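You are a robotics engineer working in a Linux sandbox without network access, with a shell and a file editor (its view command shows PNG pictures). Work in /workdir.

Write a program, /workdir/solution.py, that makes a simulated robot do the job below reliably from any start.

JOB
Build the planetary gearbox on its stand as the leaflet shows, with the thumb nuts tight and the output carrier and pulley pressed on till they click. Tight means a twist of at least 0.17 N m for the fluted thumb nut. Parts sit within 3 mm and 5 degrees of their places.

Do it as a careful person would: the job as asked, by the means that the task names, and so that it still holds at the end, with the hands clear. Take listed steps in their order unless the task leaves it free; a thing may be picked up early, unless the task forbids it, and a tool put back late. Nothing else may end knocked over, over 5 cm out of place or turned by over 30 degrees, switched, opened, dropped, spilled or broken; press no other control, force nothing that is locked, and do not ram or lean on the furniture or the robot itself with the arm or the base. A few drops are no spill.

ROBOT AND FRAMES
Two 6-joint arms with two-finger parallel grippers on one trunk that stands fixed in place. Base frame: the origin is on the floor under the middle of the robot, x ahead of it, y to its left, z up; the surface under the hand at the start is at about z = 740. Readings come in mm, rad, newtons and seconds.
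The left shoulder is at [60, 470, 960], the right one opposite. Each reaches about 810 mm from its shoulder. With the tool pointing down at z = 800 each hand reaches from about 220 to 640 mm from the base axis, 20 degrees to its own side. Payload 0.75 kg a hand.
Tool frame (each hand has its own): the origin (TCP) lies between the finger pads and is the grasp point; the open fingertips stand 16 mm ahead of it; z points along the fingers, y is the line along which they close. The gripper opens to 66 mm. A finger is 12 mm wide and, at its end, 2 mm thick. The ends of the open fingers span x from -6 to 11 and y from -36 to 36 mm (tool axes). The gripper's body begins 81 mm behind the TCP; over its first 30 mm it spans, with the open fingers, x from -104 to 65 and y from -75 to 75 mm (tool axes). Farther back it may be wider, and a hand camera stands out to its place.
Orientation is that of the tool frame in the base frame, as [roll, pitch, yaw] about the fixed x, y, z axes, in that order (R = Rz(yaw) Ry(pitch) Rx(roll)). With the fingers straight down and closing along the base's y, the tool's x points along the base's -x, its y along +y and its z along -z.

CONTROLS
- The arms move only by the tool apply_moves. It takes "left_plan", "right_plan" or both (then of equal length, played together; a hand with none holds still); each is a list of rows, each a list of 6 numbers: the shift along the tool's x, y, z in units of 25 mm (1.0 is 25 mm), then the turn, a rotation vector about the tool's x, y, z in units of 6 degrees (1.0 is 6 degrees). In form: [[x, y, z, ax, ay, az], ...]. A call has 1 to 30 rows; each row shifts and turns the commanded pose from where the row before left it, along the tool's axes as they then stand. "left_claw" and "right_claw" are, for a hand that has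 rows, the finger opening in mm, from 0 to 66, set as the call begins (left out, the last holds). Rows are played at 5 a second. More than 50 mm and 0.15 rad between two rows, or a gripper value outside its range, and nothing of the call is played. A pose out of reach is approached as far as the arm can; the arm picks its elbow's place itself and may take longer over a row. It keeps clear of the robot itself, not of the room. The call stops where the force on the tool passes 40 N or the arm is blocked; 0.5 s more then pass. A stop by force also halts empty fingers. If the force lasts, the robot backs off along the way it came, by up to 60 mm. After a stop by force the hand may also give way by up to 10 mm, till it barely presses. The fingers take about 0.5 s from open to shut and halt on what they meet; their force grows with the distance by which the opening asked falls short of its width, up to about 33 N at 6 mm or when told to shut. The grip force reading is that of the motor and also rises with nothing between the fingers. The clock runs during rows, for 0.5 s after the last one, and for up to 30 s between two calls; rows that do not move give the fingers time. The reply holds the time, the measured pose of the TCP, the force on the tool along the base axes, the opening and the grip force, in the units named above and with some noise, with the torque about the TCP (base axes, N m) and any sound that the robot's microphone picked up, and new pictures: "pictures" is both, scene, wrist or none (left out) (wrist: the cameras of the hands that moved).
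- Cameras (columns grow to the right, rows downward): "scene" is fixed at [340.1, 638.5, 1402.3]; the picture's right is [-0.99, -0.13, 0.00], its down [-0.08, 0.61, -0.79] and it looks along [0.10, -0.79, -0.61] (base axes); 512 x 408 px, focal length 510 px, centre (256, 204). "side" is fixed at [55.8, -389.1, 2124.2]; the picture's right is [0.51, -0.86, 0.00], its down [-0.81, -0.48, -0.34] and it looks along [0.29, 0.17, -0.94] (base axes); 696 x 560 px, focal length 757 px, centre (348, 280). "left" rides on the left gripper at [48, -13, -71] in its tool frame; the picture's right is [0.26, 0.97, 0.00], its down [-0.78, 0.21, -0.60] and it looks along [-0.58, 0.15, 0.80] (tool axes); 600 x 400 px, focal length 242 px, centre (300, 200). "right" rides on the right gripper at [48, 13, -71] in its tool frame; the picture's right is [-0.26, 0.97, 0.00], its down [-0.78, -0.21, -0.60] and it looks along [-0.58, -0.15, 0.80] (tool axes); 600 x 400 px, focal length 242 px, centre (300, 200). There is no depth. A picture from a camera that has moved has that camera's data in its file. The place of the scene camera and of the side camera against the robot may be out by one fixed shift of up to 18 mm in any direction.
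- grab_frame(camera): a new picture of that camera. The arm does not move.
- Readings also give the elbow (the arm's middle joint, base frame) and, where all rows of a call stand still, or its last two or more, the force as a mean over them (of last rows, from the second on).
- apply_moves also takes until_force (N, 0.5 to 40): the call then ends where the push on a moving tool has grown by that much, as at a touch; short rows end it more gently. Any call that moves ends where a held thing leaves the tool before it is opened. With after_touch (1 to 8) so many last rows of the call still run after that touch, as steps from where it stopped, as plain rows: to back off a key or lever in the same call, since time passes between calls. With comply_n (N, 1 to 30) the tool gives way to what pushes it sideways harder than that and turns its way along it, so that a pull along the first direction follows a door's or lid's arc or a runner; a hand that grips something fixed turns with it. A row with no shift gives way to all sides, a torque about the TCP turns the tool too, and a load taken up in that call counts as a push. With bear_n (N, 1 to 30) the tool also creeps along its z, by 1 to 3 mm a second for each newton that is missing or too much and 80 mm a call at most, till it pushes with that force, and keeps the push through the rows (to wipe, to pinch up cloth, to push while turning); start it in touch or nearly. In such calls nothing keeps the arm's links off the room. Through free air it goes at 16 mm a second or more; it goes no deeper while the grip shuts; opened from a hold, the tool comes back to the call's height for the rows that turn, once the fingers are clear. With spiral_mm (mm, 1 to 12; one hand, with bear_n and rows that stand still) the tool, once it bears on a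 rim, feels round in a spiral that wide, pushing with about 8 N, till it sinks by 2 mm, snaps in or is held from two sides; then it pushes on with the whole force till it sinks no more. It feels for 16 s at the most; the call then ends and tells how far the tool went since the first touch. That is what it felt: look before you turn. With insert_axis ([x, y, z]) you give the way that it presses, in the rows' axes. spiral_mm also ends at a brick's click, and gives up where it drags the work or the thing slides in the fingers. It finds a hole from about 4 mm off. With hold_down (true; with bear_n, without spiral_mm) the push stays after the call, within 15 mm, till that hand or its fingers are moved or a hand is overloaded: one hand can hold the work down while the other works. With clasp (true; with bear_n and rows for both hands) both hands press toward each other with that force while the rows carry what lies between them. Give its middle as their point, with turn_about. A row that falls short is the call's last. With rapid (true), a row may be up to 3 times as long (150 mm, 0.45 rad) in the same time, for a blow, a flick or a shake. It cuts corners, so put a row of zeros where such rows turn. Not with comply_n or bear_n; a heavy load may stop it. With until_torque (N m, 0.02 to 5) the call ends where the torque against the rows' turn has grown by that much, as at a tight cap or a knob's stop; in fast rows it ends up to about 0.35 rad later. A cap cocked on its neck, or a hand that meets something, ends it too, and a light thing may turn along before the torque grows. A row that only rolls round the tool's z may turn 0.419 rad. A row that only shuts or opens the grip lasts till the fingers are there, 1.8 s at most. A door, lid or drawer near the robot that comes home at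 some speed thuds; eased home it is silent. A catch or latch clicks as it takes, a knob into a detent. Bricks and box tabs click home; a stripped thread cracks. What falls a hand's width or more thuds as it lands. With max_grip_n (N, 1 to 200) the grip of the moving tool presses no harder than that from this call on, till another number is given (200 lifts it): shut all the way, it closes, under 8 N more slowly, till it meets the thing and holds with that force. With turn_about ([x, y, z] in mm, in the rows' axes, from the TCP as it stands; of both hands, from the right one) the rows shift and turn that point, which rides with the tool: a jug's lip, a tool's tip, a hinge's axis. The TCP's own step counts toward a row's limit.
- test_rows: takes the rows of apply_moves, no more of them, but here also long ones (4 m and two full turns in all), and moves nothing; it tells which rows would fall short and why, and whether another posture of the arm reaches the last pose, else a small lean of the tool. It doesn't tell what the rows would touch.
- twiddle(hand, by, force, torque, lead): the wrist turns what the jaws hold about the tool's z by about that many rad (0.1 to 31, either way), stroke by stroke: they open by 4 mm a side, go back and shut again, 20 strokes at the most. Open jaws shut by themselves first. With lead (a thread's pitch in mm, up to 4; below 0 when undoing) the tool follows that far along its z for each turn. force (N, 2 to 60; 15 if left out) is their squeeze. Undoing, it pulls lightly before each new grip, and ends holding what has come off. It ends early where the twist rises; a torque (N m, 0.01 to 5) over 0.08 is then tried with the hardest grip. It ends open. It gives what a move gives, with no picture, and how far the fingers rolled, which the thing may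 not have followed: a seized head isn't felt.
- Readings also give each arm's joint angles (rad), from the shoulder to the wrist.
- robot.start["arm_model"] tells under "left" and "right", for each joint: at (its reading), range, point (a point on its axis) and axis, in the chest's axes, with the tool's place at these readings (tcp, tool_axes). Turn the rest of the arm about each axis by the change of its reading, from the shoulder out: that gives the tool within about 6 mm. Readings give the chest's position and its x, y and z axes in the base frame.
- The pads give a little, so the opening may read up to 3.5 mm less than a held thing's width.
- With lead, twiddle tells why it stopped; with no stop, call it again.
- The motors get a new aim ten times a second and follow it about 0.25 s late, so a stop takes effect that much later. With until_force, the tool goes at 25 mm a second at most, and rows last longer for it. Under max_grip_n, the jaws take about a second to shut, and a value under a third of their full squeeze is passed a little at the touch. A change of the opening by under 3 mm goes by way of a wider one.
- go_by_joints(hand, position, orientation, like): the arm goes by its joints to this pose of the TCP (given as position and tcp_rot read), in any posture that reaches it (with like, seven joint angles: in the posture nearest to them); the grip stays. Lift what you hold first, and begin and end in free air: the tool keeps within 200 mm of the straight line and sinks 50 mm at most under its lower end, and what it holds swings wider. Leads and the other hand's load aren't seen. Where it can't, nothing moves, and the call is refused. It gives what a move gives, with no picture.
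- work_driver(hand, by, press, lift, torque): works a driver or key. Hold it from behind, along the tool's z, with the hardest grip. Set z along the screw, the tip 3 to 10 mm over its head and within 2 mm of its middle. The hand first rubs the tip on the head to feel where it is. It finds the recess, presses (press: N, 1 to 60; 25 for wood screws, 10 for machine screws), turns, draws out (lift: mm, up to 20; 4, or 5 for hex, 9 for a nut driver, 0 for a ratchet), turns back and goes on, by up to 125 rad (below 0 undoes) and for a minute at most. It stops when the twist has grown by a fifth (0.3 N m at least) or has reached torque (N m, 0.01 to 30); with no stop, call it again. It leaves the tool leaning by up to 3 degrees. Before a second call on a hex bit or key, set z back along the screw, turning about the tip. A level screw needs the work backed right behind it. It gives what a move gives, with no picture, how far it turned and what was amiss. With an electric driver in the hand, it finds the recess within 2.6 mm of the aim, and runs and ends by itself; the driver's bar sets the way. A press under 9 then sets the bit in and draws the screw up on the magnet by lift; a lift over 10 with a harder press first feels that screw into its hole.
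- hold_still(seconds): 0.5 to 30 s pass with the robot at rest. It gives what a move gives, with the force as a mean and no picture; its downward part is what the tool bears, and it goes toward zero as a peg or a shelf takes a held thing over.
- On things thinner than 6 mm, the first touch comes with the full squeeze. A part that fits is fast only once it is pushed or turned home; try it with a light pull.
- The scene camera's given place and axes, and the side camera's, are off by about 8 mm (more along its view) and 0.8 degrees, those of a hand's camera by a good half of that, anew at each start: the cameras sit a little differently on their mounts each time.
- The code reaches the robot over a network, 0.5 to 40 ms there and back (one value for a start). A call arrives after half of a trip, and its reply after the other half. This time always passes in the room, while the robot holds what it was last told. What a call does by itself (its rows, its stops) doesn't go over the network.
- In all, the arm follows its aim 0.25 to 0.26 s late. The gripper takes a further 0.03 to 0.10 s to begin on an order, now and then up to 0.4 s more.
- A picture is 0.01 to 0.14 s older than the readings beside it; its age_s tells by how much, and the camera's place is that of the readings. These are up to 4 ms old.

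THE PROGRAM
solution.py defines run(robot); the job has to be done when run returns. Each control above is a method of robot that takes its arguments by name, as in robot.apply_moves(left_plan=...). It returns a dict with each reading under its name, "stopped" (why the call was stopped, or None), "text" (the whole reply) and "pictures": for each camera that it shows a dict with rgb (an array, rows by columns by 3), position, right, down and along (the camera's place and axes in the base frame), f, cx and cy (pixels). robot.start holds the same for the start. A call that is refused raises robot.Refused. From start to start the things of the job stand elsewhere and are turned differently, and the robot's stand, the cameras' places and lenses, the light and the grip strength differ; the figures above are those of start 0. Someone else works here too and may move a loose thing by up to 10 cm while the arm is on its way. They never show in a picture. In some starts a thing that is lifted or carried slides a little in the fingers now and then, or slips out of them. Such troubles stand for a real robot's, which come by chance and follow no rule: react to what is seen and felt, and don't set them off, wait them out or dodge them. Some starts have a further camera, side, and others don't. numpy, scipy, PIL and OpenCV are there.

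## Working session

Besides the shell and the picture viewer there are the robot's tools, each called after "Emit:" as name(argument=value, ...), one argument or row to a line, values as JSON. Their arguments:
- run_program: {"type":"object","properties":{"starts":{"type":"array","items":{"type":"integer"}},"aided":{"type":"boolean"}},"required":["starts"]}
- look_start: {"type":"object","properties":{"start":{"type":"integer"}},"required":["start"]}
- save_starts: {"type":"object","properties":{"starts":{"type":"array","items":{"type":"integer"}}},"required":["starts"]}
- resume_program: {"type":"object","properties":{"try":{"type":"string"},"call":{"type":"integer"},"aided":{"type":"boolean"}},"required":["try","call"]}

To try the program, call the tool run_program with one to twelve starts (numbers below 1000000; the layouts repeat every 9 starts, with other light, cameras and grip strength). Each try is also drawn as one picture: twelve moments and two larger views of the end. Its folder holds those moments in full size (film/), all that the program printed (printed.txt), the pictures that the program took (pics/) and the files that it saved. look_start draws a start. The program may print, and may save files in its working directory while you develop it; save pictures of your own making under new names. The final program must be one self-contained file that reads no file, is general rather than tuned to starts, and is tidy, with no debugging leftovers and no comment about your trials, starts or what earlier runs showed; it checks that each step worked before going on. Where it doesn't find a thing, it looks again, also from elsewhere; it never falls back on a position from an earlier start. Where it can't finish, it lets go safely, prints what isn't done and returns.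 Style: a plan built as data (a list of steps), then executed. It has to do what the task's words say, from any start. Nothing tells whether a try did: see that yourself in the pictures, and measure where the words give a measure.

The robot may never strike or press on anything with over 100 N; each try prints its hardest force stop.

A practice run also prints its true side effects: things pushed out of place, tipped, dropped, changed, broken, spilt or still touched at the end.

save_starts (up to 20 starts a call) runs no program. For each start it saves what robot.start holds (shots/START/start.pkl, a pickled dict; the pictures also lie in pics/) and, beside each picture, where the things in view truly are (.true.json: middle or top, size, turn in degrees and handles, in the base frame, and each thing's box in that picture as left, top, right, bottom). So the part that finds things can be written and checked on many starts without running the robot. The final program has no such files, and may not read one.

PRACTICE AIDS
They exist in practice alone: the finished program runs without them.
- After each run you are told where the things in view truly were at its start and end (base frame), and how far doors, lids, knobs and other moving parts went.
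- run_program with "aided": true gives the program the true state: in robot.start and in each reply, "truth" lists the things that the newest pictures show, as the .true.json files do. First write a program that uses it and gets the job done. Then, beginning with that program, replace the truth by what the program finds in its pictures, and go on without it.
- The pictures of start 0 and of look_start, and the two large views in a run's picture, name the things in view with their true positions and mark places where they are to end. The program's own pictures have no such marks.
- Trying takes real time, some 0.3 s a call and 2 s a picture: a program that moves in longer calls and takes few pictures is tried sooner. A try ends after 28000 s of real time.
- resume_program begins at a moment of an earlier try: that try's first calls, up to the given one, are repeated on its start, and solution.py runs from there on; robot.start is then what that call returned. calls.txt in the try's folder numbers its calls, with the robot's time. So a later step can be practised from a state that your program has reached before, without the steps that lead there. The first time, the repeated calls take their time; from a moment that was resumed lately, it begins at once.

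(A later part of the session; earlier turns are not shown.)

```bash
cd /workdir && cat src/65_finding.py src/70_planner.py src/80_scout.py
```

```text
# ---------------------------------------------------------------- finding things by colour and outline

# Log ratios of red to green and of green to blue, less those of the table.
COLOURS = {"table": (0, 0), "grey": (-0.11, -0.27), "blue": (-0.42, -0.7), "green": (-0.5, 0.15),
           "orange": (0.38, 0.22), "red": (0.62, -0.14), "yellow": (0.05, 0.46)}
COLOUR_OF = {"ring": "blue", "bridge": "green", "planet": "orange", "collar": "red", "sun": "yellow"}
TELLTALES = {"nut": (("yellow", "orange"), 0.008), "collar": (("red",), 0.15)}      # colours, and their least share
COUNTS = {kind: {"planet": 4, "nut": 3}.get(kind, 1) for kind in SHAPES}


def colour_code(kind):
    return list(COLOURS).index(COLOUR_OF.get(kind, "grey"))


def disc_kernel(radius):
    return cv2.getStructuringElement(cv2.MORPH_ELLIPSE, (2 * radius + 1,) * 2)


def filled(mask):
    """The mask with its cracks closed and its holes filled."""
    mask = cv2.morphologyEx(mask.astype(np.uint8), cv2.MORPH_CLOSE, disc_kernel(2))
    return cv2.drawContours(mask, cv2.findContours(mask, cv2.RETR_EXTERNAL, cv2.CHAIN_APPROX_SIMPLE)[0], -1, 1, cv2.FILLED)


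class Ground:
    """A picture laid out on the table's plane, as a grid of colour codes: 0 for the table, -1 where unseen."""
    STEP, CELLS = 1.25, 480

    def __init__(self, view):
        self.eye = view.pose[:3, 3]
        self.corner = self.eye[:2] - self.STEP * self.CELLS / 2
        points = self.points(np.moveaxis(np.indices((self.CELLS,) * 2), 0, -1))
        coarse = points[1::3, 1::3]
        seen = view.clear(coarse.reshape(-1, 3)).reshape(coarse.shape[:2]) & (norm(coarse - self.eye) < 1.65 * (self.eye[2] - TABLE))
        seen = cv2.erode(np.kron(seen, np.ones((3, 3), np.uint8)), disc_kernel(3)) > 0
        logs = np.log(cv2.GaussianBlur(view.sample(view.rgb, view.project(points)).astype(np.float32), (0, 0), 0.8) + 4)
        tint, light = -np.diff(logs, axis=-1), logs.mean(-1)
        self.codes = np.full(seen.shape, -1)
        if seen.sum() < 500:
            return
        usual = np.median(tint[seen], axis=0)
        plain = (seen & (norm(tint - usual) < 0.1)).astype(np.float32)
        weight = cv2.blur(plain, (61, 61))[..., None]
        tint -= (cv2.blur(tint * plain[..., None], (61, 61)) + 0.02 * usual) / (weight + 0.02)
        self.codes[seen] = norm(tint[seen][:, None] - np.array(list(COLOURS.values()))).argmin(1)
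        self.codes[seen & (self.codes == 0) & (light < np.median(light[seen]) - 0.9)] = 1

    def points(self, cells):
        xy = self.corner + self.STEP * np.asarray(cells, float)
        return np.concatenate([xy, np.full(xy.shape[:-1] + (1,), TABLE)], -1)

    def cover(self, shape, T):
        """The cells that a shape at T hides."""
        p = carry(T, shape.cloud[::2])
        xy = self.eye[:2] + (p[:, :2] - self.eye[:2]) * ((self.eye[2] - TABLE) / np.maximum(self.eye[2] - p[:, 2:], 10))
        cells = np.round((xy - self.corner) / self.STEP).astype(int)
        mask = np.zeros(self.codes.shape, np.uint8)
        mask[tuple(cells[((cells >= 0) & (cells < self.CELLS)).all(1)].T)] = 1
        return filled(mask) > 0

    def gone(self, thing, covered):
        """Whether a thing that wasn't made out is really away: its place is bare, or in plain sight."""
        cover = self.cover(thing.shape, thing.world)
        codes = self.codes[cover & ~covered]
        seen, steep = (codes >= 0).sum(), norm(thing.place[:2] - self.eye[:2]) < 0.6 * (self.eye[2] - TABLE)
        return seen > 0.9 * cover.sum() and steep or seen > 0.4 * cover.sum() and (codes == 0).sum() > 0.7 * seen

    def chart(self, clutter, known, loose):
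        """Enters what this picture shows of bare table (0) and of unknown things (1) in the terrain's grid.
        What was unknown where a loose part now stands becomes unseen (-1)."""
        marks = cv2.morphologyEx(((self.codes > 0) & ~known).astype(np.uint8), cv2.MORPH_OPEN, disc_kernel(3)) + np.uint8(1)
        marks[(self.codes < 0) | known] = 0
        marks[loose] = 3
        offset = self.corner - Terrain.CORNER
        marks = cv2.warpAffine(marks, np.array([[self.STEP, 0, offset[1]], [0, self.STEP, offset[0]]]), clutter.shape[::-1],
                               flags=cv2.INTER_NEAREST)
        clutter[:] = np.choose(marks, [clutter, 0, 1, -abs(clutter)])

    def blobs(self, known):
        """The patches of one colour outside the known cells, largest first, each with its code."""
        found = []
        for family in (("grey",), ("blue",), ("green",), ("orange", "red"), ("yellow",)):
            codes = [list(COLOURS).index(name) for name in family]
            mask = cv2.morphologyEx(filled(np.isin(self.codes, codes) & ~known), cv2.MORPH_OPEN, disc_kernel(2))
            count, labels, stats, _ = cv2.connectedComponentsWithStats(mask)
            found += [(stats[k, 4], codes, labels == k) for k in range(1, count) if 60 < stats[k, 4] < 22000]
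        return [blob[1:] for blob in sorted(found, key=lambda blob: -blob[0])]

    def overlap(self, blob, cover):
        cover = cover & (self.codes >= 0)
        return (blob & cover).sum() / max((blob | cover).sum(), 1)

    def lay(self, shape, blob, stance_):
        """The shape's pose, in this stance and at each of some yaws, that centres its cover on the blob."""
        middle = self.points(np.argwhere(blob).mean(0))
        yaws = np.arange(0, shape.period - 0.01, min(rad(15), shape.period / 3)) if shape.period else [0.0]
        for yaw in yaws:
            T = upright(*middle, yaw) @ stance_
            for _ in range(2):
                cells = np.argwhere(self.cover(shape, T))
                if len(cells):
                    T = shifted(T, 0.9 * (middle - self.points(cells.mean(0))))
            yield self.overlap(blob, self.cover(shape, T)), T


def recognise(world, view, ground, blob, kinds):
    """The kind and pose of the part that fills a blob, or None."""
    best_score, best = 0, None
    grown = [cv2.dilate(blob.astype(np.uint8), disc_kernel(r)) > 0 for r in (4, 10)]
    around_it = ground.codes[grown[1] & ~grown[0]]
    if (around_it == 0).sum() < 0.35 * (around_it >= 0).sum():
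        return None
    for kind in kinds:
        shape, (names, least) = SHAPES[kind], TELLTALES.get(kind, ((), 0))
        if np.isin(ground.codes[blob], [list(COLOURS).index(name) for name in names]).mean() < least:
            continue
        if not 0.4 < blob.sum() * ground.STEP ** 2 / (0.36 * len(shape.relief)) < 4.5:
            continue
        for overlap, T in sorted(ground.lay(shape, blob, np.eye(4)), key=lambda laid: -laid[0])[:4]:
            if overlap < 0.45:
                break
            doubt = variances(3, 3, 0.05, 0.001, 0.001, 0.12) + world.doubt(view, T)
            fit = match(view, shape, T, doubt, world.in_the_way(view, T, shape), yaw_guesses(shape, 0.12), 8)
            if fit is not None and fit.share > 0.78 * view.arm.usual_share and fit.count > 25:
                overlap = ground.overlap(blob, ground.cover(shape, fit.pose))
                if overlap > 0.55 and fit.share + 0.5 * overlap > best_score:
                    best_score, best = fit.share + 0.5 * overlap, (kind, upright(*fit.pose[:2, 3], TABLE, yaw_of(fit.pose)))
    return best


# ---------------------------------------------------------------- choosing arm, grip and stance

HEADINGS = rad(np.arange(0, 360, 5))
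LEANS = rad([30, 34, 38, 42, 46, 50])
RELEASE = 5.0                           # by so much the fingers open to let go


def pinches(kind, heading):
    """Where the tips may pinch a part, for a heading in the part's frame."""
    height = FITTING[kind].pinch
    if kind == "ring":
        return [rot_z(heading) @ [3.0, side * 39.4, height] for side in (1, -1)]
    if kind == "carrier":
        behind = np.pi / 2 * (np.floor(heading / (np.pi / 2) + 0.01) + np.array([2, 3]))
        return [rot_z(a) @ [PIN_CIRCLE, 0, height] for a in behind]
    return [height * UP]


class Terrain:
    """The height of the things on the table, widened by several margins."""
    CORNER, SIZE, MARGINS = np.array([230, -750]), (770, 1300), (0, 1, 2, 3, 4, 6, 8)

    def __init__(self, points, clutter):
        """Clutter (1, where 0 is bare table) is taken to rise from its edge as steeply as a leaning card."""
        depth = cv2.distanceTransform((clutter != 0).astype(np.uint8), cv2.DIST_L2, 3)
        heights = np.where(clutter == 1, TABLE + np.minimum(18 + 1.6 * depth, 250), TABLE - 2).astype(np.float32)
        heights[0] = TABLE - 2
        np.maximum.at(heights, self.cells(points), points[:, 2])
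        self.grown = [cv2.dilate(heights, disc_kernel(m)) for m in self.MARGINS]

    def cells(self, points):
        return tuple(np.clip(np.round(points[:, :2] - self.CORNER).astype(int), 0, np.array(self.SIZE) - 1).T)

    def clearance(self, T, gap):
        """How far the gripper at T could move sideways before it met something; if negative, how deep it is in it."""
        skin = np.vstack([both_fingers(FINGER_SKIN, gap), BODY_SKIN])
        points = carry(T, skin)
        low, cells = points[:, 2] - np.minimum(0.06 * norm(skin[:, ::2] - TIP[::2]), 7), self.cells(points)
        overlaps = [(heights[cells] - low).max() for heights in self.grown]
        return max((m for m, overlap in zip(self.MARGINS, overlaps) if overlap < 0), default=-overlaps[0])


def at_cruise(T):
    return shifted(T, UP * (CRUISE - carry(T, TIP)[2]))


def rating(arm, T, gaps, terrain, leeway=0.0):
    """How good a tool pose is, and the best of these openings: its clearance, less something for an awkward posture."""
    spare = np.minimum(to_spare(arm.solve(T)), to_spare(arm.solve(at_cruise(T))))
    tip, heading, _ = stance(T)
    skew = abs(wrap(heading - arm.bearing(tip)))
    if spare.min() < -leeway or skew > rad(100):
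        return -np.inf, gaps[0]
    awkward = np.maximum(0, 1 - spare / [0.1, 0.1, 0.45, 0.2, 0.25, 0.2]) ** 2 @ [2, 2, 5, 2, 4, 2] + 0.6 * skew
    room, gap = max((terrain.clearance(T, gap), -gap) for gap in gaps)
    return (4 * np.sign(room) * np.sqrt(abs(room)) - awkward if room > -50 * leeway else -np.inf), -gap


# How to take a part: the tool's pose in the part's frame, and the opening to come with.
Way = namedtuple("Way", "score arm hold gap")


class Ways:
    """The ways in which a kind of part can be held, each with a score for setting it on its seat so."""

    def __init__(self, arms, kind, seat, terrain):
        self.width, self.terrain, self.holds = FITTING[kind].width, terrain, []
        classes = max(1, round(SHAPES[kind].period / HEADINGS[1]) * (kind != "nut"))
        for arm in arms:
            for lean in LEANS:
                for points in zip(*(pinches(kind, heading) for heading in HEADINGS)):
                    holds = [leaning(point, heading, lean) for point, heading in zip(points, HEADINGS)]
                    puts = np.array([rating(arm, shifted(seat, -UP) @ hold, [self.width + RELEASE], terrain)[0] for hold in holds])
                    worst = np.minimum(puts, np.maximum(np.minimum(np.roll(puts, 1), np.roll(puts, -1)), -4))
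                    puts = np.resize(((puts + worst) / 2).reshape(-1, classes).max(0), len(holds))
                    self.holds += [(arm, hold, put, 3 * abs(lean - rad(36))) for hold, put in zip(holds, puts)]

    def best(self, pose, direct=True):
        """The best Way to take the part from this pose: to its seat if direct, else just to lift it."""
        ways = [Way(-np.inf, None, None, 0)]
        for arm, hold, put, steepness in self.holds:
            if put > -np.inf or not direct:
                take, gap = rating(arm, pose @ hold, [min(self.width + more, OPEN) for more in (17, 12, 8)], self.terrain)
                scores = (take, put if direct else take)
                ways.append(Way(min(scores) + 0.3 * max(scores) - steepness, arm, hold, gap))
        return max(ways, key=lambda way: way.score)


def choose_swing(arms, tip, gap, terrain):
    """The arm, the lean and the first and last heading of the widest clockwise stroke about an upright axis."""
    def runs(arm, lean):
        headings = arm.bearing(tip) + rad(np.arange(80, -80, -1.5))
        poses = [leaning(tip, heading, lean) for heading in headings]
        free = [rating(arm, T, [gap], terrain)[0] > -np.inf for T in poses]
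        bounds = np.flatnonzero(np.diff(np.r_[0, free, 0])).reshape(-1, 2)
        return [(arm, lean, headings[a], headings[b - 1]) for a, b in bounds]

    swings = [run for arm in arms for lean in rad([38, 42, 46, 50]) for run in runs(arm, lean)]
    return max(swings, key=lambda swing: swing[2] - swing[3] - 0.2 * swing[1], default=None)


# ---------------------------------------------------------------- looking about

VIEWPOINTS = [(x, y) for y in (-40, -180, -320, -460, 70, 210) for x in (290, 420, 550)]
PARKING = {"left": (330, 340), "right": (300, -420)}


class Unfinished(Exception):
    """The job can't go on."""


class Scout:
    """Keeps the map of the table up to date with the hands' cameras."""

    def __init__(self, robot):
        self.arms = [Arm(robot, side) for side in ("left", "right")]
        self.map, self.clutter = Map(self.arms), np.full(Terrain.SIZE, -1, np.int8)
        self.wanted, self.last_seen, self.view = ["stand"], {}, None

    @property
    def stand(self):
        return self.map.all("stand")[0]

    def missing(self):
        return [kind for kind in self.wanted if len(self.map.all(kind)) < COUNTS[kind]]

    def terrain(self, but=None):
        return Terrain(np.vstack([carry(t.world, t.shape.relief) for t in self.map.things if t is not but]), self.clutter)

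    def photograph(self, arm):
        arm.rest(pictures="wrist")
        self.view = View(arm)
        if arm.mount is None:
            arm.mount, _ = find_mount(self.view)

    def look(self, arm, scan=False):
        """Takes a picture and learns from it. Returns the things that were made out in it."""
        self.photograph(arm)
        return self.study(self.view, scan)

    def study(self, view, scan=False, near=False):
        """A scan also forgets what has gone, and takes in what is new."""
        self.map.begin(view)
        things = sorted(self.map.things, key=lambda t: (not t.built_in, t.holder is None, -t.shape.radius))
        fits = {t: self.map.sight(view, t, near) for t in things if self.map.in_view(view, t)}
        seen = {t for t, fit in fits.items() if fit is not None and fit.good}
        say("look", view.arm.side, *(f"{t.kind[:3]}{'*' * bool(t.holder)}:{f.share:.2f}/{f.surprise:.1f}" for t, f in fits.items() if f), "jit", F(self.map.jitter[:3]))  # dev
        if scan:
            self.scan(view, seen, [t for t in fits if t not in seen and t.loose])
        return seen

    def scan(self, view, seen, doubtful):
        ground = Ground(view)

        def covered(things, margin=2):
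            cells = np.zeros(ground.codes.shape, bool)
            for t in things:
                cells |= ground.cover(t.shape, t.world)
            return cv2.dilate(cells.astype(np.uint8), disc_kernel(margin)) > 0

        for thing in doubtful:
            if ground.gone(thing, covered(t for t in self.map.things if t is not thing and (t in seen or t.holder))):
                self.forget(thing)
        for codes, blob in ground.blobs(covered(self.map.things)) if self.missing() else ():
            kinds = [kind for kind in SHAPES if colour_code(kind) in codes]
            found = recognise(self.map, view, ground, blob, kinds) if set(kinds) & set(self.missing()) else None
            if found and found[0] in self.missing():
                kind, pose = found
                for twin in self.map.all(kind):
                    if twin not in seen and twin.loose and norm(twin.place - pose[:3, 3]) < 28:
                        self.forget(twin)
                thing = self.map.add(kind, pose, NEW_FOUND)
                fit = self.map.sight(view, thing, near=True)
                say("found", kind, F(thing.place), F(deg(yaw_of(thing.pose))), fit and round(fit.share, 2))  # dev
                if fit is not None and fit.good:
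                    seen.add(thing)
                else:
                    self.map.things.remove(thing)
        ground.chart(self.clutter, covered(self.map.things, 5), covered((t for t in seen if t.loose), 5))

    def forget(self, thing):
        say("forget", thing.kind, F(thing.place))  # dev
        self.map.things.remove(thing)
        self.last_seen[thing.kind] = thing.place[:2]

    def chart_bare(self, thing):
        """Notes that there is bare table under a thing."""
        x, y = (thing.place[:2] - Terrain.CORNER).astype(int)
        cv2.circle(self.clutter, (int(y), int(x)), int(thing.shape.radius) + 15, 0, cv2.FILLED)

    def free_spots(self, thing, terrain):
        """Some spots of bare table with room for the thing, the nearest first."""
        room = cv2.distanceTransform(((terrain.grown[0] < TABLE) & (self.clutter == 0)).astype(np.uint8), cv2.DIST_L2, 5)
        spots = []
        for spot in sorted(10 * np.argwhere(room[::10, ::10] > thing.shape.radius + 12) + Terrain.CORNER,
                           key=lambda spot: norm(spot - thing.place[:2])):
            if len(spots) < 8 and all(norm(spot - other) > 55 for other in spots):
                spots.append(spot)
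        return spots

    def over(self, arm, spot, side=0):
        """A good pose for the hand at cruising height over a spot, or None. Side 0 faces ahead, side 1 faces away."""
        tip = np.r_[spot, CRUISE]
        headings = sorted(arm.bearing(tip) + rad(np.array([-42, -27, 27, 42])), key=abs, reverse=bool(side))
        poses = [leaning(tip, heading, rad(42)) for heading in headings]
        return next((T for T in poses if to_spare(arm.solve(T)).min() > 0.08), None)

    def go(self, arm, goal, **options):
        """Takes a hand to a pose at cruising height, with the other hand out of its way."""
        other = self.arms[arm is self.arms[0]]
        if norm(stance(other.tool())[0][:2] - PARKING[other.side]) > 40:
            other.travel(self.over(other, PARKING[other.side]))
        return any(arm.travel(goal, **options) for _ in range(3))

    def search(self, done, promise):
        """Looks from the most promising viewpoint and the next, and then from their other side, till done."""
        for side in (0, 1):
            spots = list(VIEWPOINTS)
            while spots and not done():
                spots.sort(key=promise)
                spot = spots.pop()
                arm = self.arms[spot[1] < 30]
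                pose = self.over(arm, spot, side)
                if pose is not None:
                    self.go(arm, pose, claw=OPEN)
                    self.look(arm, scan=True)
        return done()

    def unseen(self, spot):
        """How much of the table ahead of a viewpoint has not been seen yet."""
        x, y = np.array(spot) - Terrain.CORNER
        return (self.clutter[x:x + 210, y - 110:y + 110] < 0).sum()

    def survey(self):
        """Finds the stand, learns from several pictures of it how each arm is bent, and then finds the parts."""
        if not self.search(lambda: not self.missing(), lambda spot: -norm(np.subtract(spot, (420, 0)))):
            raise Unfinished("the stand was not found")
        views = []
        for arm, way in zip(self.arms[::-1], (-1, 1)):
            for back, aside, side in ((150, 10, 0), (60, 60, 0), (60, 60, 1), (130, 90, 1)):
                pose = self.over(arm, self.stand.place[:2] + [-back, way * aside], side)
                if pose is not None:
                    self.go(arm, pose)
                    self.look(arm)
                    views.append(self.view)
        for _ in range(2):
            self.map.doubt_everything()
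            for view in views:
                self.study(view, near=True)
        self.wanted, self.clutter[:] = list(COUNTS), -1
        for view in views:
            self.study(view, scan=True)
        self.search(lambda: not self.missing(), self.unseen)

    def find(self, kind):
        """The loose part of this kind that lies nearest to the stand."""
        loose = lambda: [t for t in self.map.all(kind) if t.loose]
        last = self.last_seen.get(kind, self.stand.place[:2])
        if not self.search(loose, lambda spot: -norm(np.add(spot, (70, 0)) - last)):
            raise Unfinished(f"the {kind} was not found")
        return min(loose(), key=lambda t: norm(t.place - self.stand.place))
```

```bash
cd /workdir && cat src/90_builder.py
```

```text
# ---------------------------------------------------------------- building

SLID = variances(3, 3, 3, 0.15, 0.15, 0.15)
SWIVELLED = variances(0.5, 0.5, 0, 0, 0, 0.04)
LEFT_ALONE = variances(0.7, 0.7, 0.7, 0.015, 0.015, 0.06)
STIRRED = variances(0.2, 0.2, 0.1, 0.002, 0.002, 0.04)
PITCH = 1.0                             # of the studs' thread
TIGHT, AMPLY_TIGHT = 0.19, 0.27         # N m


class Mishap(Exception):
    """This attempt has failed, but another may work."""


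class Builder(Scout):
    """Carries out the steps of the plan. It works on one part at a time."""

    def __init__(self, robot):
        super().__init__(robot)
        self.kind, self.number, self.part, self.arm, self.turn = None, 0, None, self.arms[1], 0.0

    # ---- where the part is to go

    @property
    def fitting(self):
        return FITTING[self.kind]

    def built(self, kind):
        return [thing for thing in self.map.all(kind) if thing.built_in]

    def seat(self):
        """The part's pose when it is home, going by the parts that are there. Gears are turned so as to mesh."""
        ahead = yaw_of(self.stand.pose)

        def on(kind, yaw=0.0, radius=0.0, angle=0.0):
            x, y, _ = self.built(kind)[0].place + rot_z(ahead + angle) @ [radius, 0, 0]
            return upright(x, y, TABLE + self.fitting.seat, ahead + yaw + self.turn)

        def angle_of(kind, period):
            return wrap(yaw_of(self.built(kind)[0].pose) - ahead, period)

        if self.kind in ("motor", "ring", "bridge"):
            return on("stand")
        if self.kind == "nut":
            return on("stand", 0, STUD_CIRCLE, self.number * rad(120))
        if self.kind == "carrier":
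            return on("motor")
        carrier, ring = angle_of("carrier", rad(90)), angle_of("ring", rad(10))
        if self.kind == "sun":
            return on("motor", 4 * carrier - 3 * ring)
        if self.kind == "planet":
            return on("carrier", rad(15) - 2 * carrier + 3 * ring, PIN_CIRCLE, carrier + self.number * rad(90))
        return on("carrier", carrier) if self.kind == "output" else on("output")

    def goal(self, height, aside=(0, 0), yaw=0.0):
        """The tool pose that holds the part so far over its seat."""
        there = shifted(self.seat() @ upright(0, 0, 0, yaw), [*aside, height])
        return there @ inv(self.part.pose) @ inv(from_twist(self.map.jitter))

    def height(self):
        """Of the held part, over its seat."""
        return -self.arm.miss(self.goal(0), self.part.pose[:3, 3])[0][2]

    def ways(self):
        self.turn = 0.0
        return Ways(self.arms, self.kind, shifted(self.seat(), UP * self.fitting.let_go), self.terrain(self.part))

    def choose_turn(self):
        """Of the turns that leave the part looking the same, takes the one that suits the hand best."""
        terrain, gaps = self.terrain(self.part), [self.fitting.width + RELEASE]
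        period = self.part.shape.period * (self.kind != "nut") or rad(5)
        score, yaw = max((rating(self.arm, self.goal(self.fitting.let_go, yaw=yaw), gaps, terrain, 0.07)[0] + (yaw == 0), yaw)
                         for yaw in np.arange(0, 2 * np.pi - 0.01, period))
        self.turn += yaw
        say("TURN", F(score), F(deg(stance(self.goal(0))[1:])))  # dev
        if score == -np.inf:
            raise Mishap("it can't be brought to its place as it is held")
        return yaw

    # ---- taking and holding

    def rise(self):
        for _ in range(3):
            if stance(self.arm.tool())[0][2] > CRUISE - 15 or self.arm.line(at_cruise(self.arm.tool())):
                break

    def holding(self):
        return self.arm.gap > max(self.fitting.width - 4, 1.5)

    def feel(self):
        if not self.holding():
            raise Mishap("it is not in the fingers")

    def watch(self):
        """Looks at the held part and at what is below it. The part may have slid in the fingers."""
        self.feel()
        self.map.shake(self.part, variances(0.3, 0.3, 0.3, 0.01, 0.01, 0.01))
        self.photograph(self.arm)
        slid = self.map.has_shifted(self.view, self.part, SLID)
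        if self.part not in self.study(self.view) and not slid:
            raise Mishap("it was not made out in the fingers")
        say(" held", self.where(), truth(self.arm, self.part))  # dev

    def take(self, fair):
        """Takes the part. Where there is no fair way from where it lies to its seat, it is first set down elsewhere."""
        self.part = self.find(self.kind)
        ways = self.ways()
        way = ways.best(self.part.pose)
        if way.score < fair:
            lifting = ways.best(self.part.pose, direct=False)
            say("POOR", F(way.score), F(lifting.score))  # dev
            if lifting.score > way.score + 2:
                self.lift(lifting)
                self.put_down()
                way = self.ways().best(self.part.pose)
        self.lift(way)

    def lift(self, way):
        if way.arm is None:
            raise Mishap("no hand can take it where it lies")
        arm = self.arm = way.arm
        grasp = lambda height=0: shifted(self.part.world @ way.hold, UP * height)
        say("PICK", self.kind, arm.side, F(deg(stance(grasp())[1:])), way.gap, F(way.score))  # dev
        self.go(arm, at_cruise(grasp()), claw=way.gap)
        for height in (self.part.shape.top - self.fitting.pinch + 14, 3, None):
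            if self.part not in self.look(arm, scan=True):
                raise Mishap("it was not where it had been seen")
            if height is not None:
                arm.line(grasp(height), step=25 if height > 3 else 8)
        arm.settle(grasp(), 0.7, 0.8)
        in_hand = inv(arm.tool()) @ self.part.world
        arm.rest(claw=0)
        self.feel()
        self.chart_bare(self.part)
        centred = shifted(in_hand, [0, -carry(in_hand @ way.hold, TIP)[1], 0])
        self.map.put(self.part, centred, variances(1, 1, 1, 0.04, 0.04, 0.06), arm)
        arm.line(shifted(arm.tool(), UP * 30), step=10)
        self.watch()
        self.rise()

    def put_down(self):
        """Stands the part on a free spot of the table from which it can be taken in a good way."""
        ways, options = self.ways(), []
        for spot in self.free_spots(self.part, ways.terrain):
            for yaw in rad(np.arange(0, 360, 15)):
                pose = upright(*spot, TABLE, yaw)
                score = rating(self.arm, pose @ inv(self.part.pose), [self.fitting.width + RELEASE], ways.terrain)[0]
                if score > -np.inf:
                    options.append((min(score + 3, ways.best(pose).score) - norm(spot - self.part.place[:2]) / 150, pose))
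        if not options:
            raise Unfinished(f"there is no room to set the {self.kind} down")
        score, pose = max(options, key=lambda option: option[0])
        say("PUT DOWN", F(score), F(pose[:2, 3]), F(deg(yaw_of(pose))), len(options))  # dev
        goal = lambda height: shifted(pose, UP * height) @ inv(self.part.pose)
        self.go(self.arm, at_cruise(goal(0)))
        self.arm.line(goal(30))
        self.arm.line(goal(6), step=8)
        for _ in range(10):
            if self.part.place[2] < TABLE - 2 or self.arm.push() > 4:
                break
            self.steer(goal(0), 0.5, 2)
        self.let_go(upright(*self.part.place[:2], TABLE, yaw_of(self.part.world)))

    # ---- bringing the part home

    def hover(self):
        """Brings the held part to just over its guide."""
        entry = self.fitting.entry - self.fitting.seat
        self.choose_turn()
        for _ in range(3):
            self.go(self.arm, at_cruise(self.goal(entry)))
            self.watch()
            if not self.choose_turn():
                break
        for above, step in ((68 if self.kind == "motor" else 14, 25), (7, 8)):
            self.arm.line(self.goal(entry + above), step)
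            self.watch()
        self.arm.settle(self.goal(entry + 4), 0.6, 2, self.part.pose[:3, 3], tries=5)
        self.watch()

    def lower(self):
        """Lowers the part in small steps. Where it comes to rest too early, it feels round for its way in."""
        entry, floor = self.fitting.entry - self.fitting.seat, self.fitting.let_go
        lowest, stuck = np.inf, 0
        for _ in range(120):
            height, push = self.height(), self.arm.push()
            if height < floor + 0.5 or height < floor + 1.8 and push > 3.5:
                return
            if height < lowest - 1:
                lowest, stuck = height, 0
            elif push > 2.5:
                stuck += 1
                if stuck > 40:
                    break
                if stuck % 8 == 3:
                    self.watch()
            radius = min(0.35 * np.sqrt(max(stuck - 3, 0)), 2)
            aside = radius * np.array([np.cos(2.4 * stuck), np.sin(2.4 * stuck)])
            yaw = rad(2) * radius * np.sin(0.9 * stuck) * (self.part.shape.turns > 0)
            down = min(2 if height > entry - 3 else 3, height - floor + 0.3, 0.8 * (4.2 - push))
            self.steer(self.goal(0, aside, yaw), 0.7 if stuck or height > entry - 1 else 0.4, max(down, -1))
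            if stuck or self.arm.push() > 2.5: say(self.where(), "stuck" * (stuck > 0))  # dev
        raise Mishap("it would not go in")

    def steer(self, goal, gain, down):
        point = self.part.pose[:3, 3]
        shift, turn = self.arm.miss(goal, point)
        self.arm.nudge(np.r_[gain * shift[:2], -down], gain * turn, point)
        self.feel()

    def press(self):
        """Presses the part on till it clicks."""
        for _ in range(30):
            if self.arm.heard("snap", "click"):
                return
            if self.arm.push() > 25:
                break
            self.steer(self.goal(0), 0.5, 2)
            say("press", self.where())  # dev
        raise Mishap("it did not click")

    def square_up(self):
        """Turns the carrier, by the part in hand, till its pins stand on the stand's axes."""
        for _ in range(4):
            self.map.shake(self.part, SWIVELLED)
            self.watch()
            turn = wrap(yaw_of(self.stand.pose) - yaw_of(self.part.world), rad(90))
            say("SQUARE", F(deg(turn)))  # dev
            if abs(turn) < rad(1.2):
                return
            axis = levelled(self.part.world)
            motion = axis @ upright(0, 0, 0, turn) @ inv(axis)
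            self.arm.settle(motion @ self.arm.tool(), 0.3, 2, tries=2)
            for kind, spin in (("carrier", 0), ("planet", -3), ("sun", 3)):
                for thing in self.built(kind):
                    thing.pose = motion @ thing.pose @ upright(0, 0, 0, spin * turn)

    def let_go(self, expected):
        """Lets the part go, and looks whether it is where it should be."""
        self.arm.relax()
        self.arm.rest(claw=self.fitting.width + RELEASE)
        self.map.put(self.part, expected, LEFT_ALONE)
        for thing in self.map.things:
            if thing.built_in and thing is not self.stand:
                self.map.shake(thing, STIRRED)
        self.arm.line(shifted(self.arm.tool(), UP * 25), step=8)
        self.photograph(self.arm)
        self.map.has_shifted(self.view, self.part, SLID)
        seen = self.part in self.study(self.view)
        say("PLACED", self.kind, seen, self.where(), truth(self.arm, self.part))  # dev
        self.rise()
        off = self.part.place - expected[:3, 3]
        if not seen or norm(off[:2]) > 2.5 or off[2] > 3 + self.fitting.let_go or tilt_of(self.part.pose) > rad(5):
            raise Mishap("it did not stay where it was put")

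    def recover(self, regrip):
        """Gets the hand back to cruising height, and the map to say where the part is."""
        if self.part.holder is not None and self.holding():
            self.rise()
            if regrip:
                self.put_down()
            return
        if self.part.holder is not None: say("LOST at", F(self.part.place))  # dev
        if self.part in self.map.things and (self.part.holder is not None or self.part.place[2] < TABLE + 4):
            self.forget(self.part)
        self.part.holder = None
        self.arm.rest(claw=min(self.fitting.width + 12, OPEN))
        self.rise()
        self.arm.rest(claw=OPEN)
        self.look(self.arm, scan=True)

    # ---- the actions of the plan

    def fit(self, kind, number, click=False):
        self.kind, self.number, failures = kind, number, 0
        for attempt in range(8):
            try:
                if attempt:
                    self.recover(regrip=failures > 1)
                if self.part is None or self.part.holder is None:
                    failures = 0
                    self.take(fair=5.5 - attempt)
                    mark(self, f"{kind}{number}_picked")  # dev
                self.arm.sounds.clear()
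                self.hover()
                self.lower()
                if click:
                    self.press()
                if kind in ("carrier", "output"):
                    self.square_up()
                self.let_go(shifted(self.seat(), UP * self.fitting.let_go * (kind == "nut")))
                self.part.built_in = True
                return
            except Mishap as mishap:
                reason, failures = mishap, failures + 1
                say("MISHAP", mishap); mark(self, f"{kind}{number}_mishap{attempt}")  # dev
        raise Unfinished(f"the {kind}: {reason}")

    def press_on(self, kind, number):
        self.fit(kind, number, click=True)

    def tighten(self, kind, number):
        self.kind, self.number, self.turn = kind, number, 0.0
        self.part = min(self.built(kind), key=lambda nut: norm(nut.place - self.seat()[:3, 3]))
        wrench = Wrench(self)
        self.arm = wrench.arm
        wrench.approach()
        twist = wrench.screw_down()
        self.arm.line(shifted(self.arm.tool(), UP * 25), step=8)
        self.rise()
        if twist < TIGHT:
            raise Unfinished(f"a nut took a twist of only {twist:.2f} N m")


class Wrench:
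    """Turns a nut by strokes about its upright axis: grip, turn, open, go back."""
    PINCH, GAP, LIGHT_GRIP = 6.0, 30.0, 20.0

    def __init__(self, builder):
        self.builder, self.nut, self.sag = builder, builder.part, SAG.copy()
        swing = choose_swing(builder.arms, builder.seat()[:3, 3] + UP * self.PINCH, self.GAP, builder.terrain(self.nut))
        if swing is None:
            raise Unfinished("no hand can turn a nut")
        self.arm, self.lean, self.first, self.last = swing
        say("SWING", self.arm.side, F(deg(swing[1:])))  # dev

    def pose(self, heading, above=0.0):
        return leaning(self.nut.place + UP * (self.PINCH + above), heading, self.lean)

    def path(self, start, end, step=0.1):
        return [self.arm.solve(self.pose(a)) for a in np.linspace(start, end, int(abs(end - start) / step) + 2)[1:]]

    def height(self):
        return self.nut.place[2] - self.builder.seat()[2, 3]

    def approach(self):
        middle = (self.first + self.last) / 2
        self.builder.go(self.arm, at_cruise(self.pose(middle)), claw=self.GAP + 6)
        for above in (24, 3):
            self.builder.look(self.arm)
            self.arm.line(self.pose(middle, above), step=10)
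        self.builder.look(self.arm)
        self.arm.settle(self.pose(middle), 1, 1)
        self.sag = self.arm.aim - self.arm.q - PLAY * self.arm.play
        self.arm.follow(self.path(middle, self.last), self.sag, claw=self.GAP)

    def go_back(self, within):
        path = self.path(self.last, self.first)
        self.arm.follow(path, self.sag, claw=self.GAP)
        self.sag += 0.5 * (path[-1] - self.arm.q)
        self.arm.settle(self.pose(self.first), within, within, tries=4)

    def spin(self, angle):
        """Quick strokes with a grip so light that it slips once the nut is down. Then looks how far it has got."""
        for _ in range(int(angle / (self.first - self.last)) + 1):
            self.go_back(within=2.5)
            self.arm.follow(self.path(self.first, self.last), self.sag, claw=self.LIGHT_GRIP)
        self.arm.rest(claw=self.GAP)
        self.builder.map.shake(self.nut, variances(0, 0, 0.2 + PITCH * angle / (2 * np.pi), 0, 0, 0.4))
        self.builder.look(self.arm)
        say("spun", F(self.height(), 2), truth(self.arm, self.nut))  # dev

    def slow_stroke(self, claw, enough=np.inf):
        """Turns in small steps till the twist is enough. Returns the twists felt, each the mean of two steps."""
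        self.go_back(within=1.0)
        self.arm.rest(claw=claw)
        felt = []
        for q in self.path(self.first, max(self.last, self.first - rad(45)), rad(2.5)):
            self.arm.follow([q], self.sag)
            felt.append(self.arm.twist(self.nut.place))
            if len(felt) > 1 and np.mean(felt[-2:]) > enough:
                break
        self.arm.relax()
        self.arm.rest(claw=self.GAP)
        say("slow", claw, F(felt, 2))  # dev
        return np.convolve(felt, [0.5, 0.5], "valid")

    def screw_down(self):
        """Returns the twist that the nut has taken."""
        for _ in range(10):
            before = self.height()
            if before < 0.6:
                break
            self.spin(2 * np.pi * min(before - 0.3, 1.5) / PITCH)
            if self.height() > before - 0.1 and self.height() < 2:
                break
        friction = np.median(self.slow_stroke(self.GAP))
        best, stalls = 0.0, 0
        for _ in range(14):
            twist = self.slow_stroke(0, friction + AMPLY_TIGHT).max() - friction
            best, stalls = max(best, twist), stalls + (twist > 0.12)
            if best > AMPLY_TIGHT or stalls >= 4 and best > TIGHT + 0.02:
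                break
            if not stalls:
                self.spin(rad(90))
        say("TIGHT", F(best, 2), F(self.height(), 2))  # dev
        return best if self.height() < 2 else 0.0


# ---------------------------------------------------------------- the plan

Step = namedtuple("Step", "action kind number", defaults=[0])
PLAN = [Step("fit", "motor"), Step("fit", "ring"), Step("fit", "carrier"), Step("fit", "sun"),
        *(Step("fit", "planet", pin) for pin in (0, 1, 3, 2)),
        Step("press_on", "output"), Step("fit", "bridge"),
        *(Step(action, "nut", stud) for stud in range(3) for action in ("fit", "tighten")),
        Step("fit", "bearing"), Step("fit", "collar"), Step("press_on", "pulley")]
```

```bash
cd /workdir && cat x/dev_head.py build.py dev.py v/ed.py sum.sh notes.sh; cat x/m.py; ls; ls runs | tail -20
```

```text
import pickle, base64
NAMES={"bare stepper motor":'motor',"ring gear housing":'ring',"pinned planet carrier":'carrier',"sun gear":'sun',"planet gear":'planet',"output carrier":'output',"bearing bridge":'bridge',"fluted thumb nut":'nut',"sealed bearing":'bearing',"spacer collar":'collar',"belt pulley":'pulley'}
def F(v,n=1): return ' '.join(f'{x:.{n}f}' for x in np.ravel(v))
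NOTES=[];REC=[]
def say(*a): NOTES.append(f'[{REC[0].n if REC else 0}] '+' '.join(str(x) for x in a))
class Rec:
    def __init__(s,r): s.r=r;s.start=r.start;s.n=0;s.log=[];s.Refused=r.Refused;REC[:]=[s]
    def __getattr__(s,k):
        f=getattr(s.r,k)
        def g(**kw):
            o=f(**kw);s.n+=1;s.log.append((k,kw,{a:({c:{x:y for x,y in p.items() if x!='rgb'} for c,p in b.items()} if a=='pictures' else b) for a,b in o.items()}));return o
        return g
def get_state(job):
    m=job.map
    return dict(cov=m.cov,arms=[{k:v for k,v in a.__dict__.items() if k not in('robot','reply')} for a in job.arms],
        things=[(t.kind,t.pose,t.slot,t.holder and t.holder.side,{k:v for k,v in t.__dict__.items() if k not in('kind','shape','slot','pose','holder')}) for t in m.things],
        n=REC[0].n,clutter=cv2.imencode('.png',(job.clutter+1).astype('u1'))[1].tobytes(),last=job.last_seen,jitter=m.jitter,step=getattr(job,'step',0))
def set_state(job,st):
    for a,d in zip(job.arms,st['arms']): a.__dict__.update(d)
    for k,T,slot,h,d in st['things']:
        t=Thing(k,T,slot);t.__dict__.update(d);t.holder=h and job.arms[h=='right'];job.map.things.append(t)
    job.map.cov=st['cov'];job.map.jitter=st['jitter'];job.last_seen=st['last'];job.step=st['step'];job.wanted=list(COUNTS)
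    job.clutter=cv2.imdecode(np.frombuffer(st['clutter'],'u1'),0).astype('i1')-1
    if REC: REC[0].n=st['n']
    job.part=next((t for t in job.map.things if t.holder),None)
    if job.part: job.arm=job.part.holder
    for a in job.arms: a.sounds=[]
def mark(job,name):
    st=get_state(job);st['cov']=st['cov'].astype('f8');pickle.dump(st,open(f'state_{name}.pkl','wb'));say('MARK',name)
def truth(arm,thing):
    for t in sorted(arm.reply.get('truth',[]),key=lambda t:norm(np.array(t['centre'])-thing.place)):
        if NAMES.get(t['name'])==thing.kind: return f"truth {t['centre']} yaw {t['yaw']} tilt {t.get('tilt')}"
    return ''
def dev_run(robot,make,main):
    robot=Rec(robot);job=make(robot)
    try:
        if STATE: set_state(job,pickle.loads(base64.b64decode(STATE)))
        main(job)
    except Exception:
        import traceback;say(traceback.format_exc()[-900:]);print('CRASH')
    finally:
        open('notes.txt','w').write('\n'.join(NOTES)+'\n')
        pickle.dump(robot.log,open('log.pkl','wb'))

def _where(self):
    t=self.part;seat=self.seat();a=t.holder
    v=to_twist(inv(seat)@(a.tool()@from_twist(self.map.jitter)@t.pose if a else t.pose));v[:3]=seat[:3,:3]@v[:3];v[3:]=seat[:3,:3]@v[3:]
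    return 'off '+F(v[:3])+' | '+F(deg(v[3:]))+(' F '+F(a.force)+' push '+F(a.push())+' gap '+F(a.gap) if a else '')
Builder.where=_where
def steps(job,skip=lambda s:False,until=None):
    if not STATE: job.step=0;job.survey();mark(job,'survey')
    for n,s in list(enumerate(PLAN))[job.step:]:
        job.step=n
        if skip(s): continue
        if until and until(s): return
        getattr(job,s.action)(s.kind,s.number);job.step=n+1;mark(job,f'{s.kind}{s.number}_{s.action}')
    print('ALL DONE')
def run(robot): dev_run(robot,Builder,main)
import sys,glob,base64,pickle,re
src=''.join(open(f).read() for f in sorted(glob.glob('/workdir/src/*.py')))
if sys.argv[1:]==['final']:
    open('/workdir/solution.py','w').write(''.join(l for l in src.splitlines(True) if not l.rstrip().endswith('# dev')));sys.exit()
state=None;src+='\n\n'+open('/workdir/x/dev_head.py').read()
for f in sys.argv[1:]:
    if f.endswith('.pkl'): state=base64.b64encode(open(f,'rb').read()).decode();print('resume at call',pickle.load(open(f,'rb'))['n'])
    else: src+='\n\n'+open(f).read()
open('/workdir/solution.py','w').write(src+f'\nSTATE={state!r}\n')
import glob,pickle,os,sys,time
_src=''.join(open(f).read() for f in sorted(glob.glob('/workdir/src/*.py'))+['/workdir/x/dev_head.py'])
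open('/tmp/all.py','w').write(_src)
exec(compile(_src,'/tmp/all.py','exec'))
np.set_printoptions(suppress=True,linewidth=200,precision=2)
from mont import mont,gam
def overlay(view,P,sc=3,box=None,col=(255,0,255),flip=False,pad=12,g=.7):
    uv=view.project(P)
    if box is None: box=np.r_[np.maximum(uv.min(0)-pad,0),uv.max(0)+pad].astype(int)
    im=cv2.resize(gam(view.rgb[box[1]:box[3],box[0]:box[2]],g),None,fx=sc,fy=sc,interpolation=2)
    for u,v in ((uv-box[:2]+.5)*sc-.5): cv2.circle(im,(int(round(u)),int(round(v))),0 if sc<4 else 1,col,-1)
    return np.ascontiguousarray(im[::-1,::-1]) if flip else im
def fitsize(im,s):
    k=s/max(im.shape[:2]);return cv2.resize(im,None,fx=k,fy=k,interpolation=cv2.INTER_AREA if k<1 else 2)
class Fake:
    def __init__(s,start): s.start=start
NAMES={"bare stepper motor":'motor',"ring gear housing":'ring',"pinned planet carrier":'carrier',"sun gear":'sun',"planet gear":'planet',"output carrier":'output',"bearing bridge":'bridge',"fluted thumb nut":'nut',"sealed bearing":'bearing',"spacer collar":'collar',"belt pulley":'pulley'}
def true_parts(s):
    import truth;out=[]
    for t in truth.truth(s%9):
        if t['name'] not in NAMES: continue
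        k=NAMES[t['name']];a=rad(t['yaw']+90*(k in('ring','bridge')));c=np.array(t['centre'][:2])-{'ring':6.7,'bridge':12.5}.get(k,0)*np.array([np.cos(a),np.sin(a)])
        out.append((k,upright(*c,TABLE,a)))
    return out
def load_survey(s,run='01[24]'):
    st,L=pickle.load(open(glob.glob(f'runs/{run}_start{s}/log.pkl')[-1],'rb'))
    arms={h:Arm(Fake(st),h) for h in('left','right')};V=[]
    for h,r in L: arms[h].read(r);V.append(View(arms[h]))
    return arms,V
def load_job(run,name,make=None):
    d=sorted(glob.glob(f'runs/{run}*'))[-1];st=pickle.load(open(f'{d}/state_{name}.pkl','rb'));L=pickle.load(open(f'{d}/log.pkl','rb'))
    job=(make or globals().get('Builder',Scout))(Fake(L[0][2]));set_state(job,st)
    return job,L
def sub(f,a,b,n=1):
    s=open(f).read();assert s.count(a)>=1,(f,a);open(f,'w').write(s.replace(a,b,n))
def between(f,a,b,new):
    s=open(f).read();i=s.index(a);j=s.index(b,i);open(f,'w').write(s[:i]+new+s[j:])
#!/bin/bash
# sum.sh run : the main events
for d in /workdir/runs/${1}*; do echo "== $d"; grep -E "MISHAP|LOST|STOP|HEARD|TIGHT|SWING|Error|Unfinished|forget|shifted|PLACED.*False${2:+|$2}" $d/notes.txt | cut -c1-${W:-170}; grep MARK $d/notes.txt | tail -1; done
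#!/bin/bash
# notes.sh [run] : the notes of the newest (or given) run
d=$(ls -d /workdir/runs/${1}* | tail -1); echo $d; cat $d/notes.txt
def main(job): steps(job)
bprior.pkl
bstate.pkl
build.py
bundle.py
dev.py
dims.pkl
fingerfit.py
kin0.py
lib0.py
mont.py
notes.sh
pics
plot.py
py
runs
seg.pkl
shots
solution.py
src
start0
sum.sh
truth.py
v
x
025_start1
026_start1
027_start1
028_start2
028_start3
028_start4
028_start9
029_start2
029_start4
029_start9
030_start2
030_start4
030_start5
030_start9
031_start2
031_start4
031_start5
031_start6
031_start7
031_start9
```

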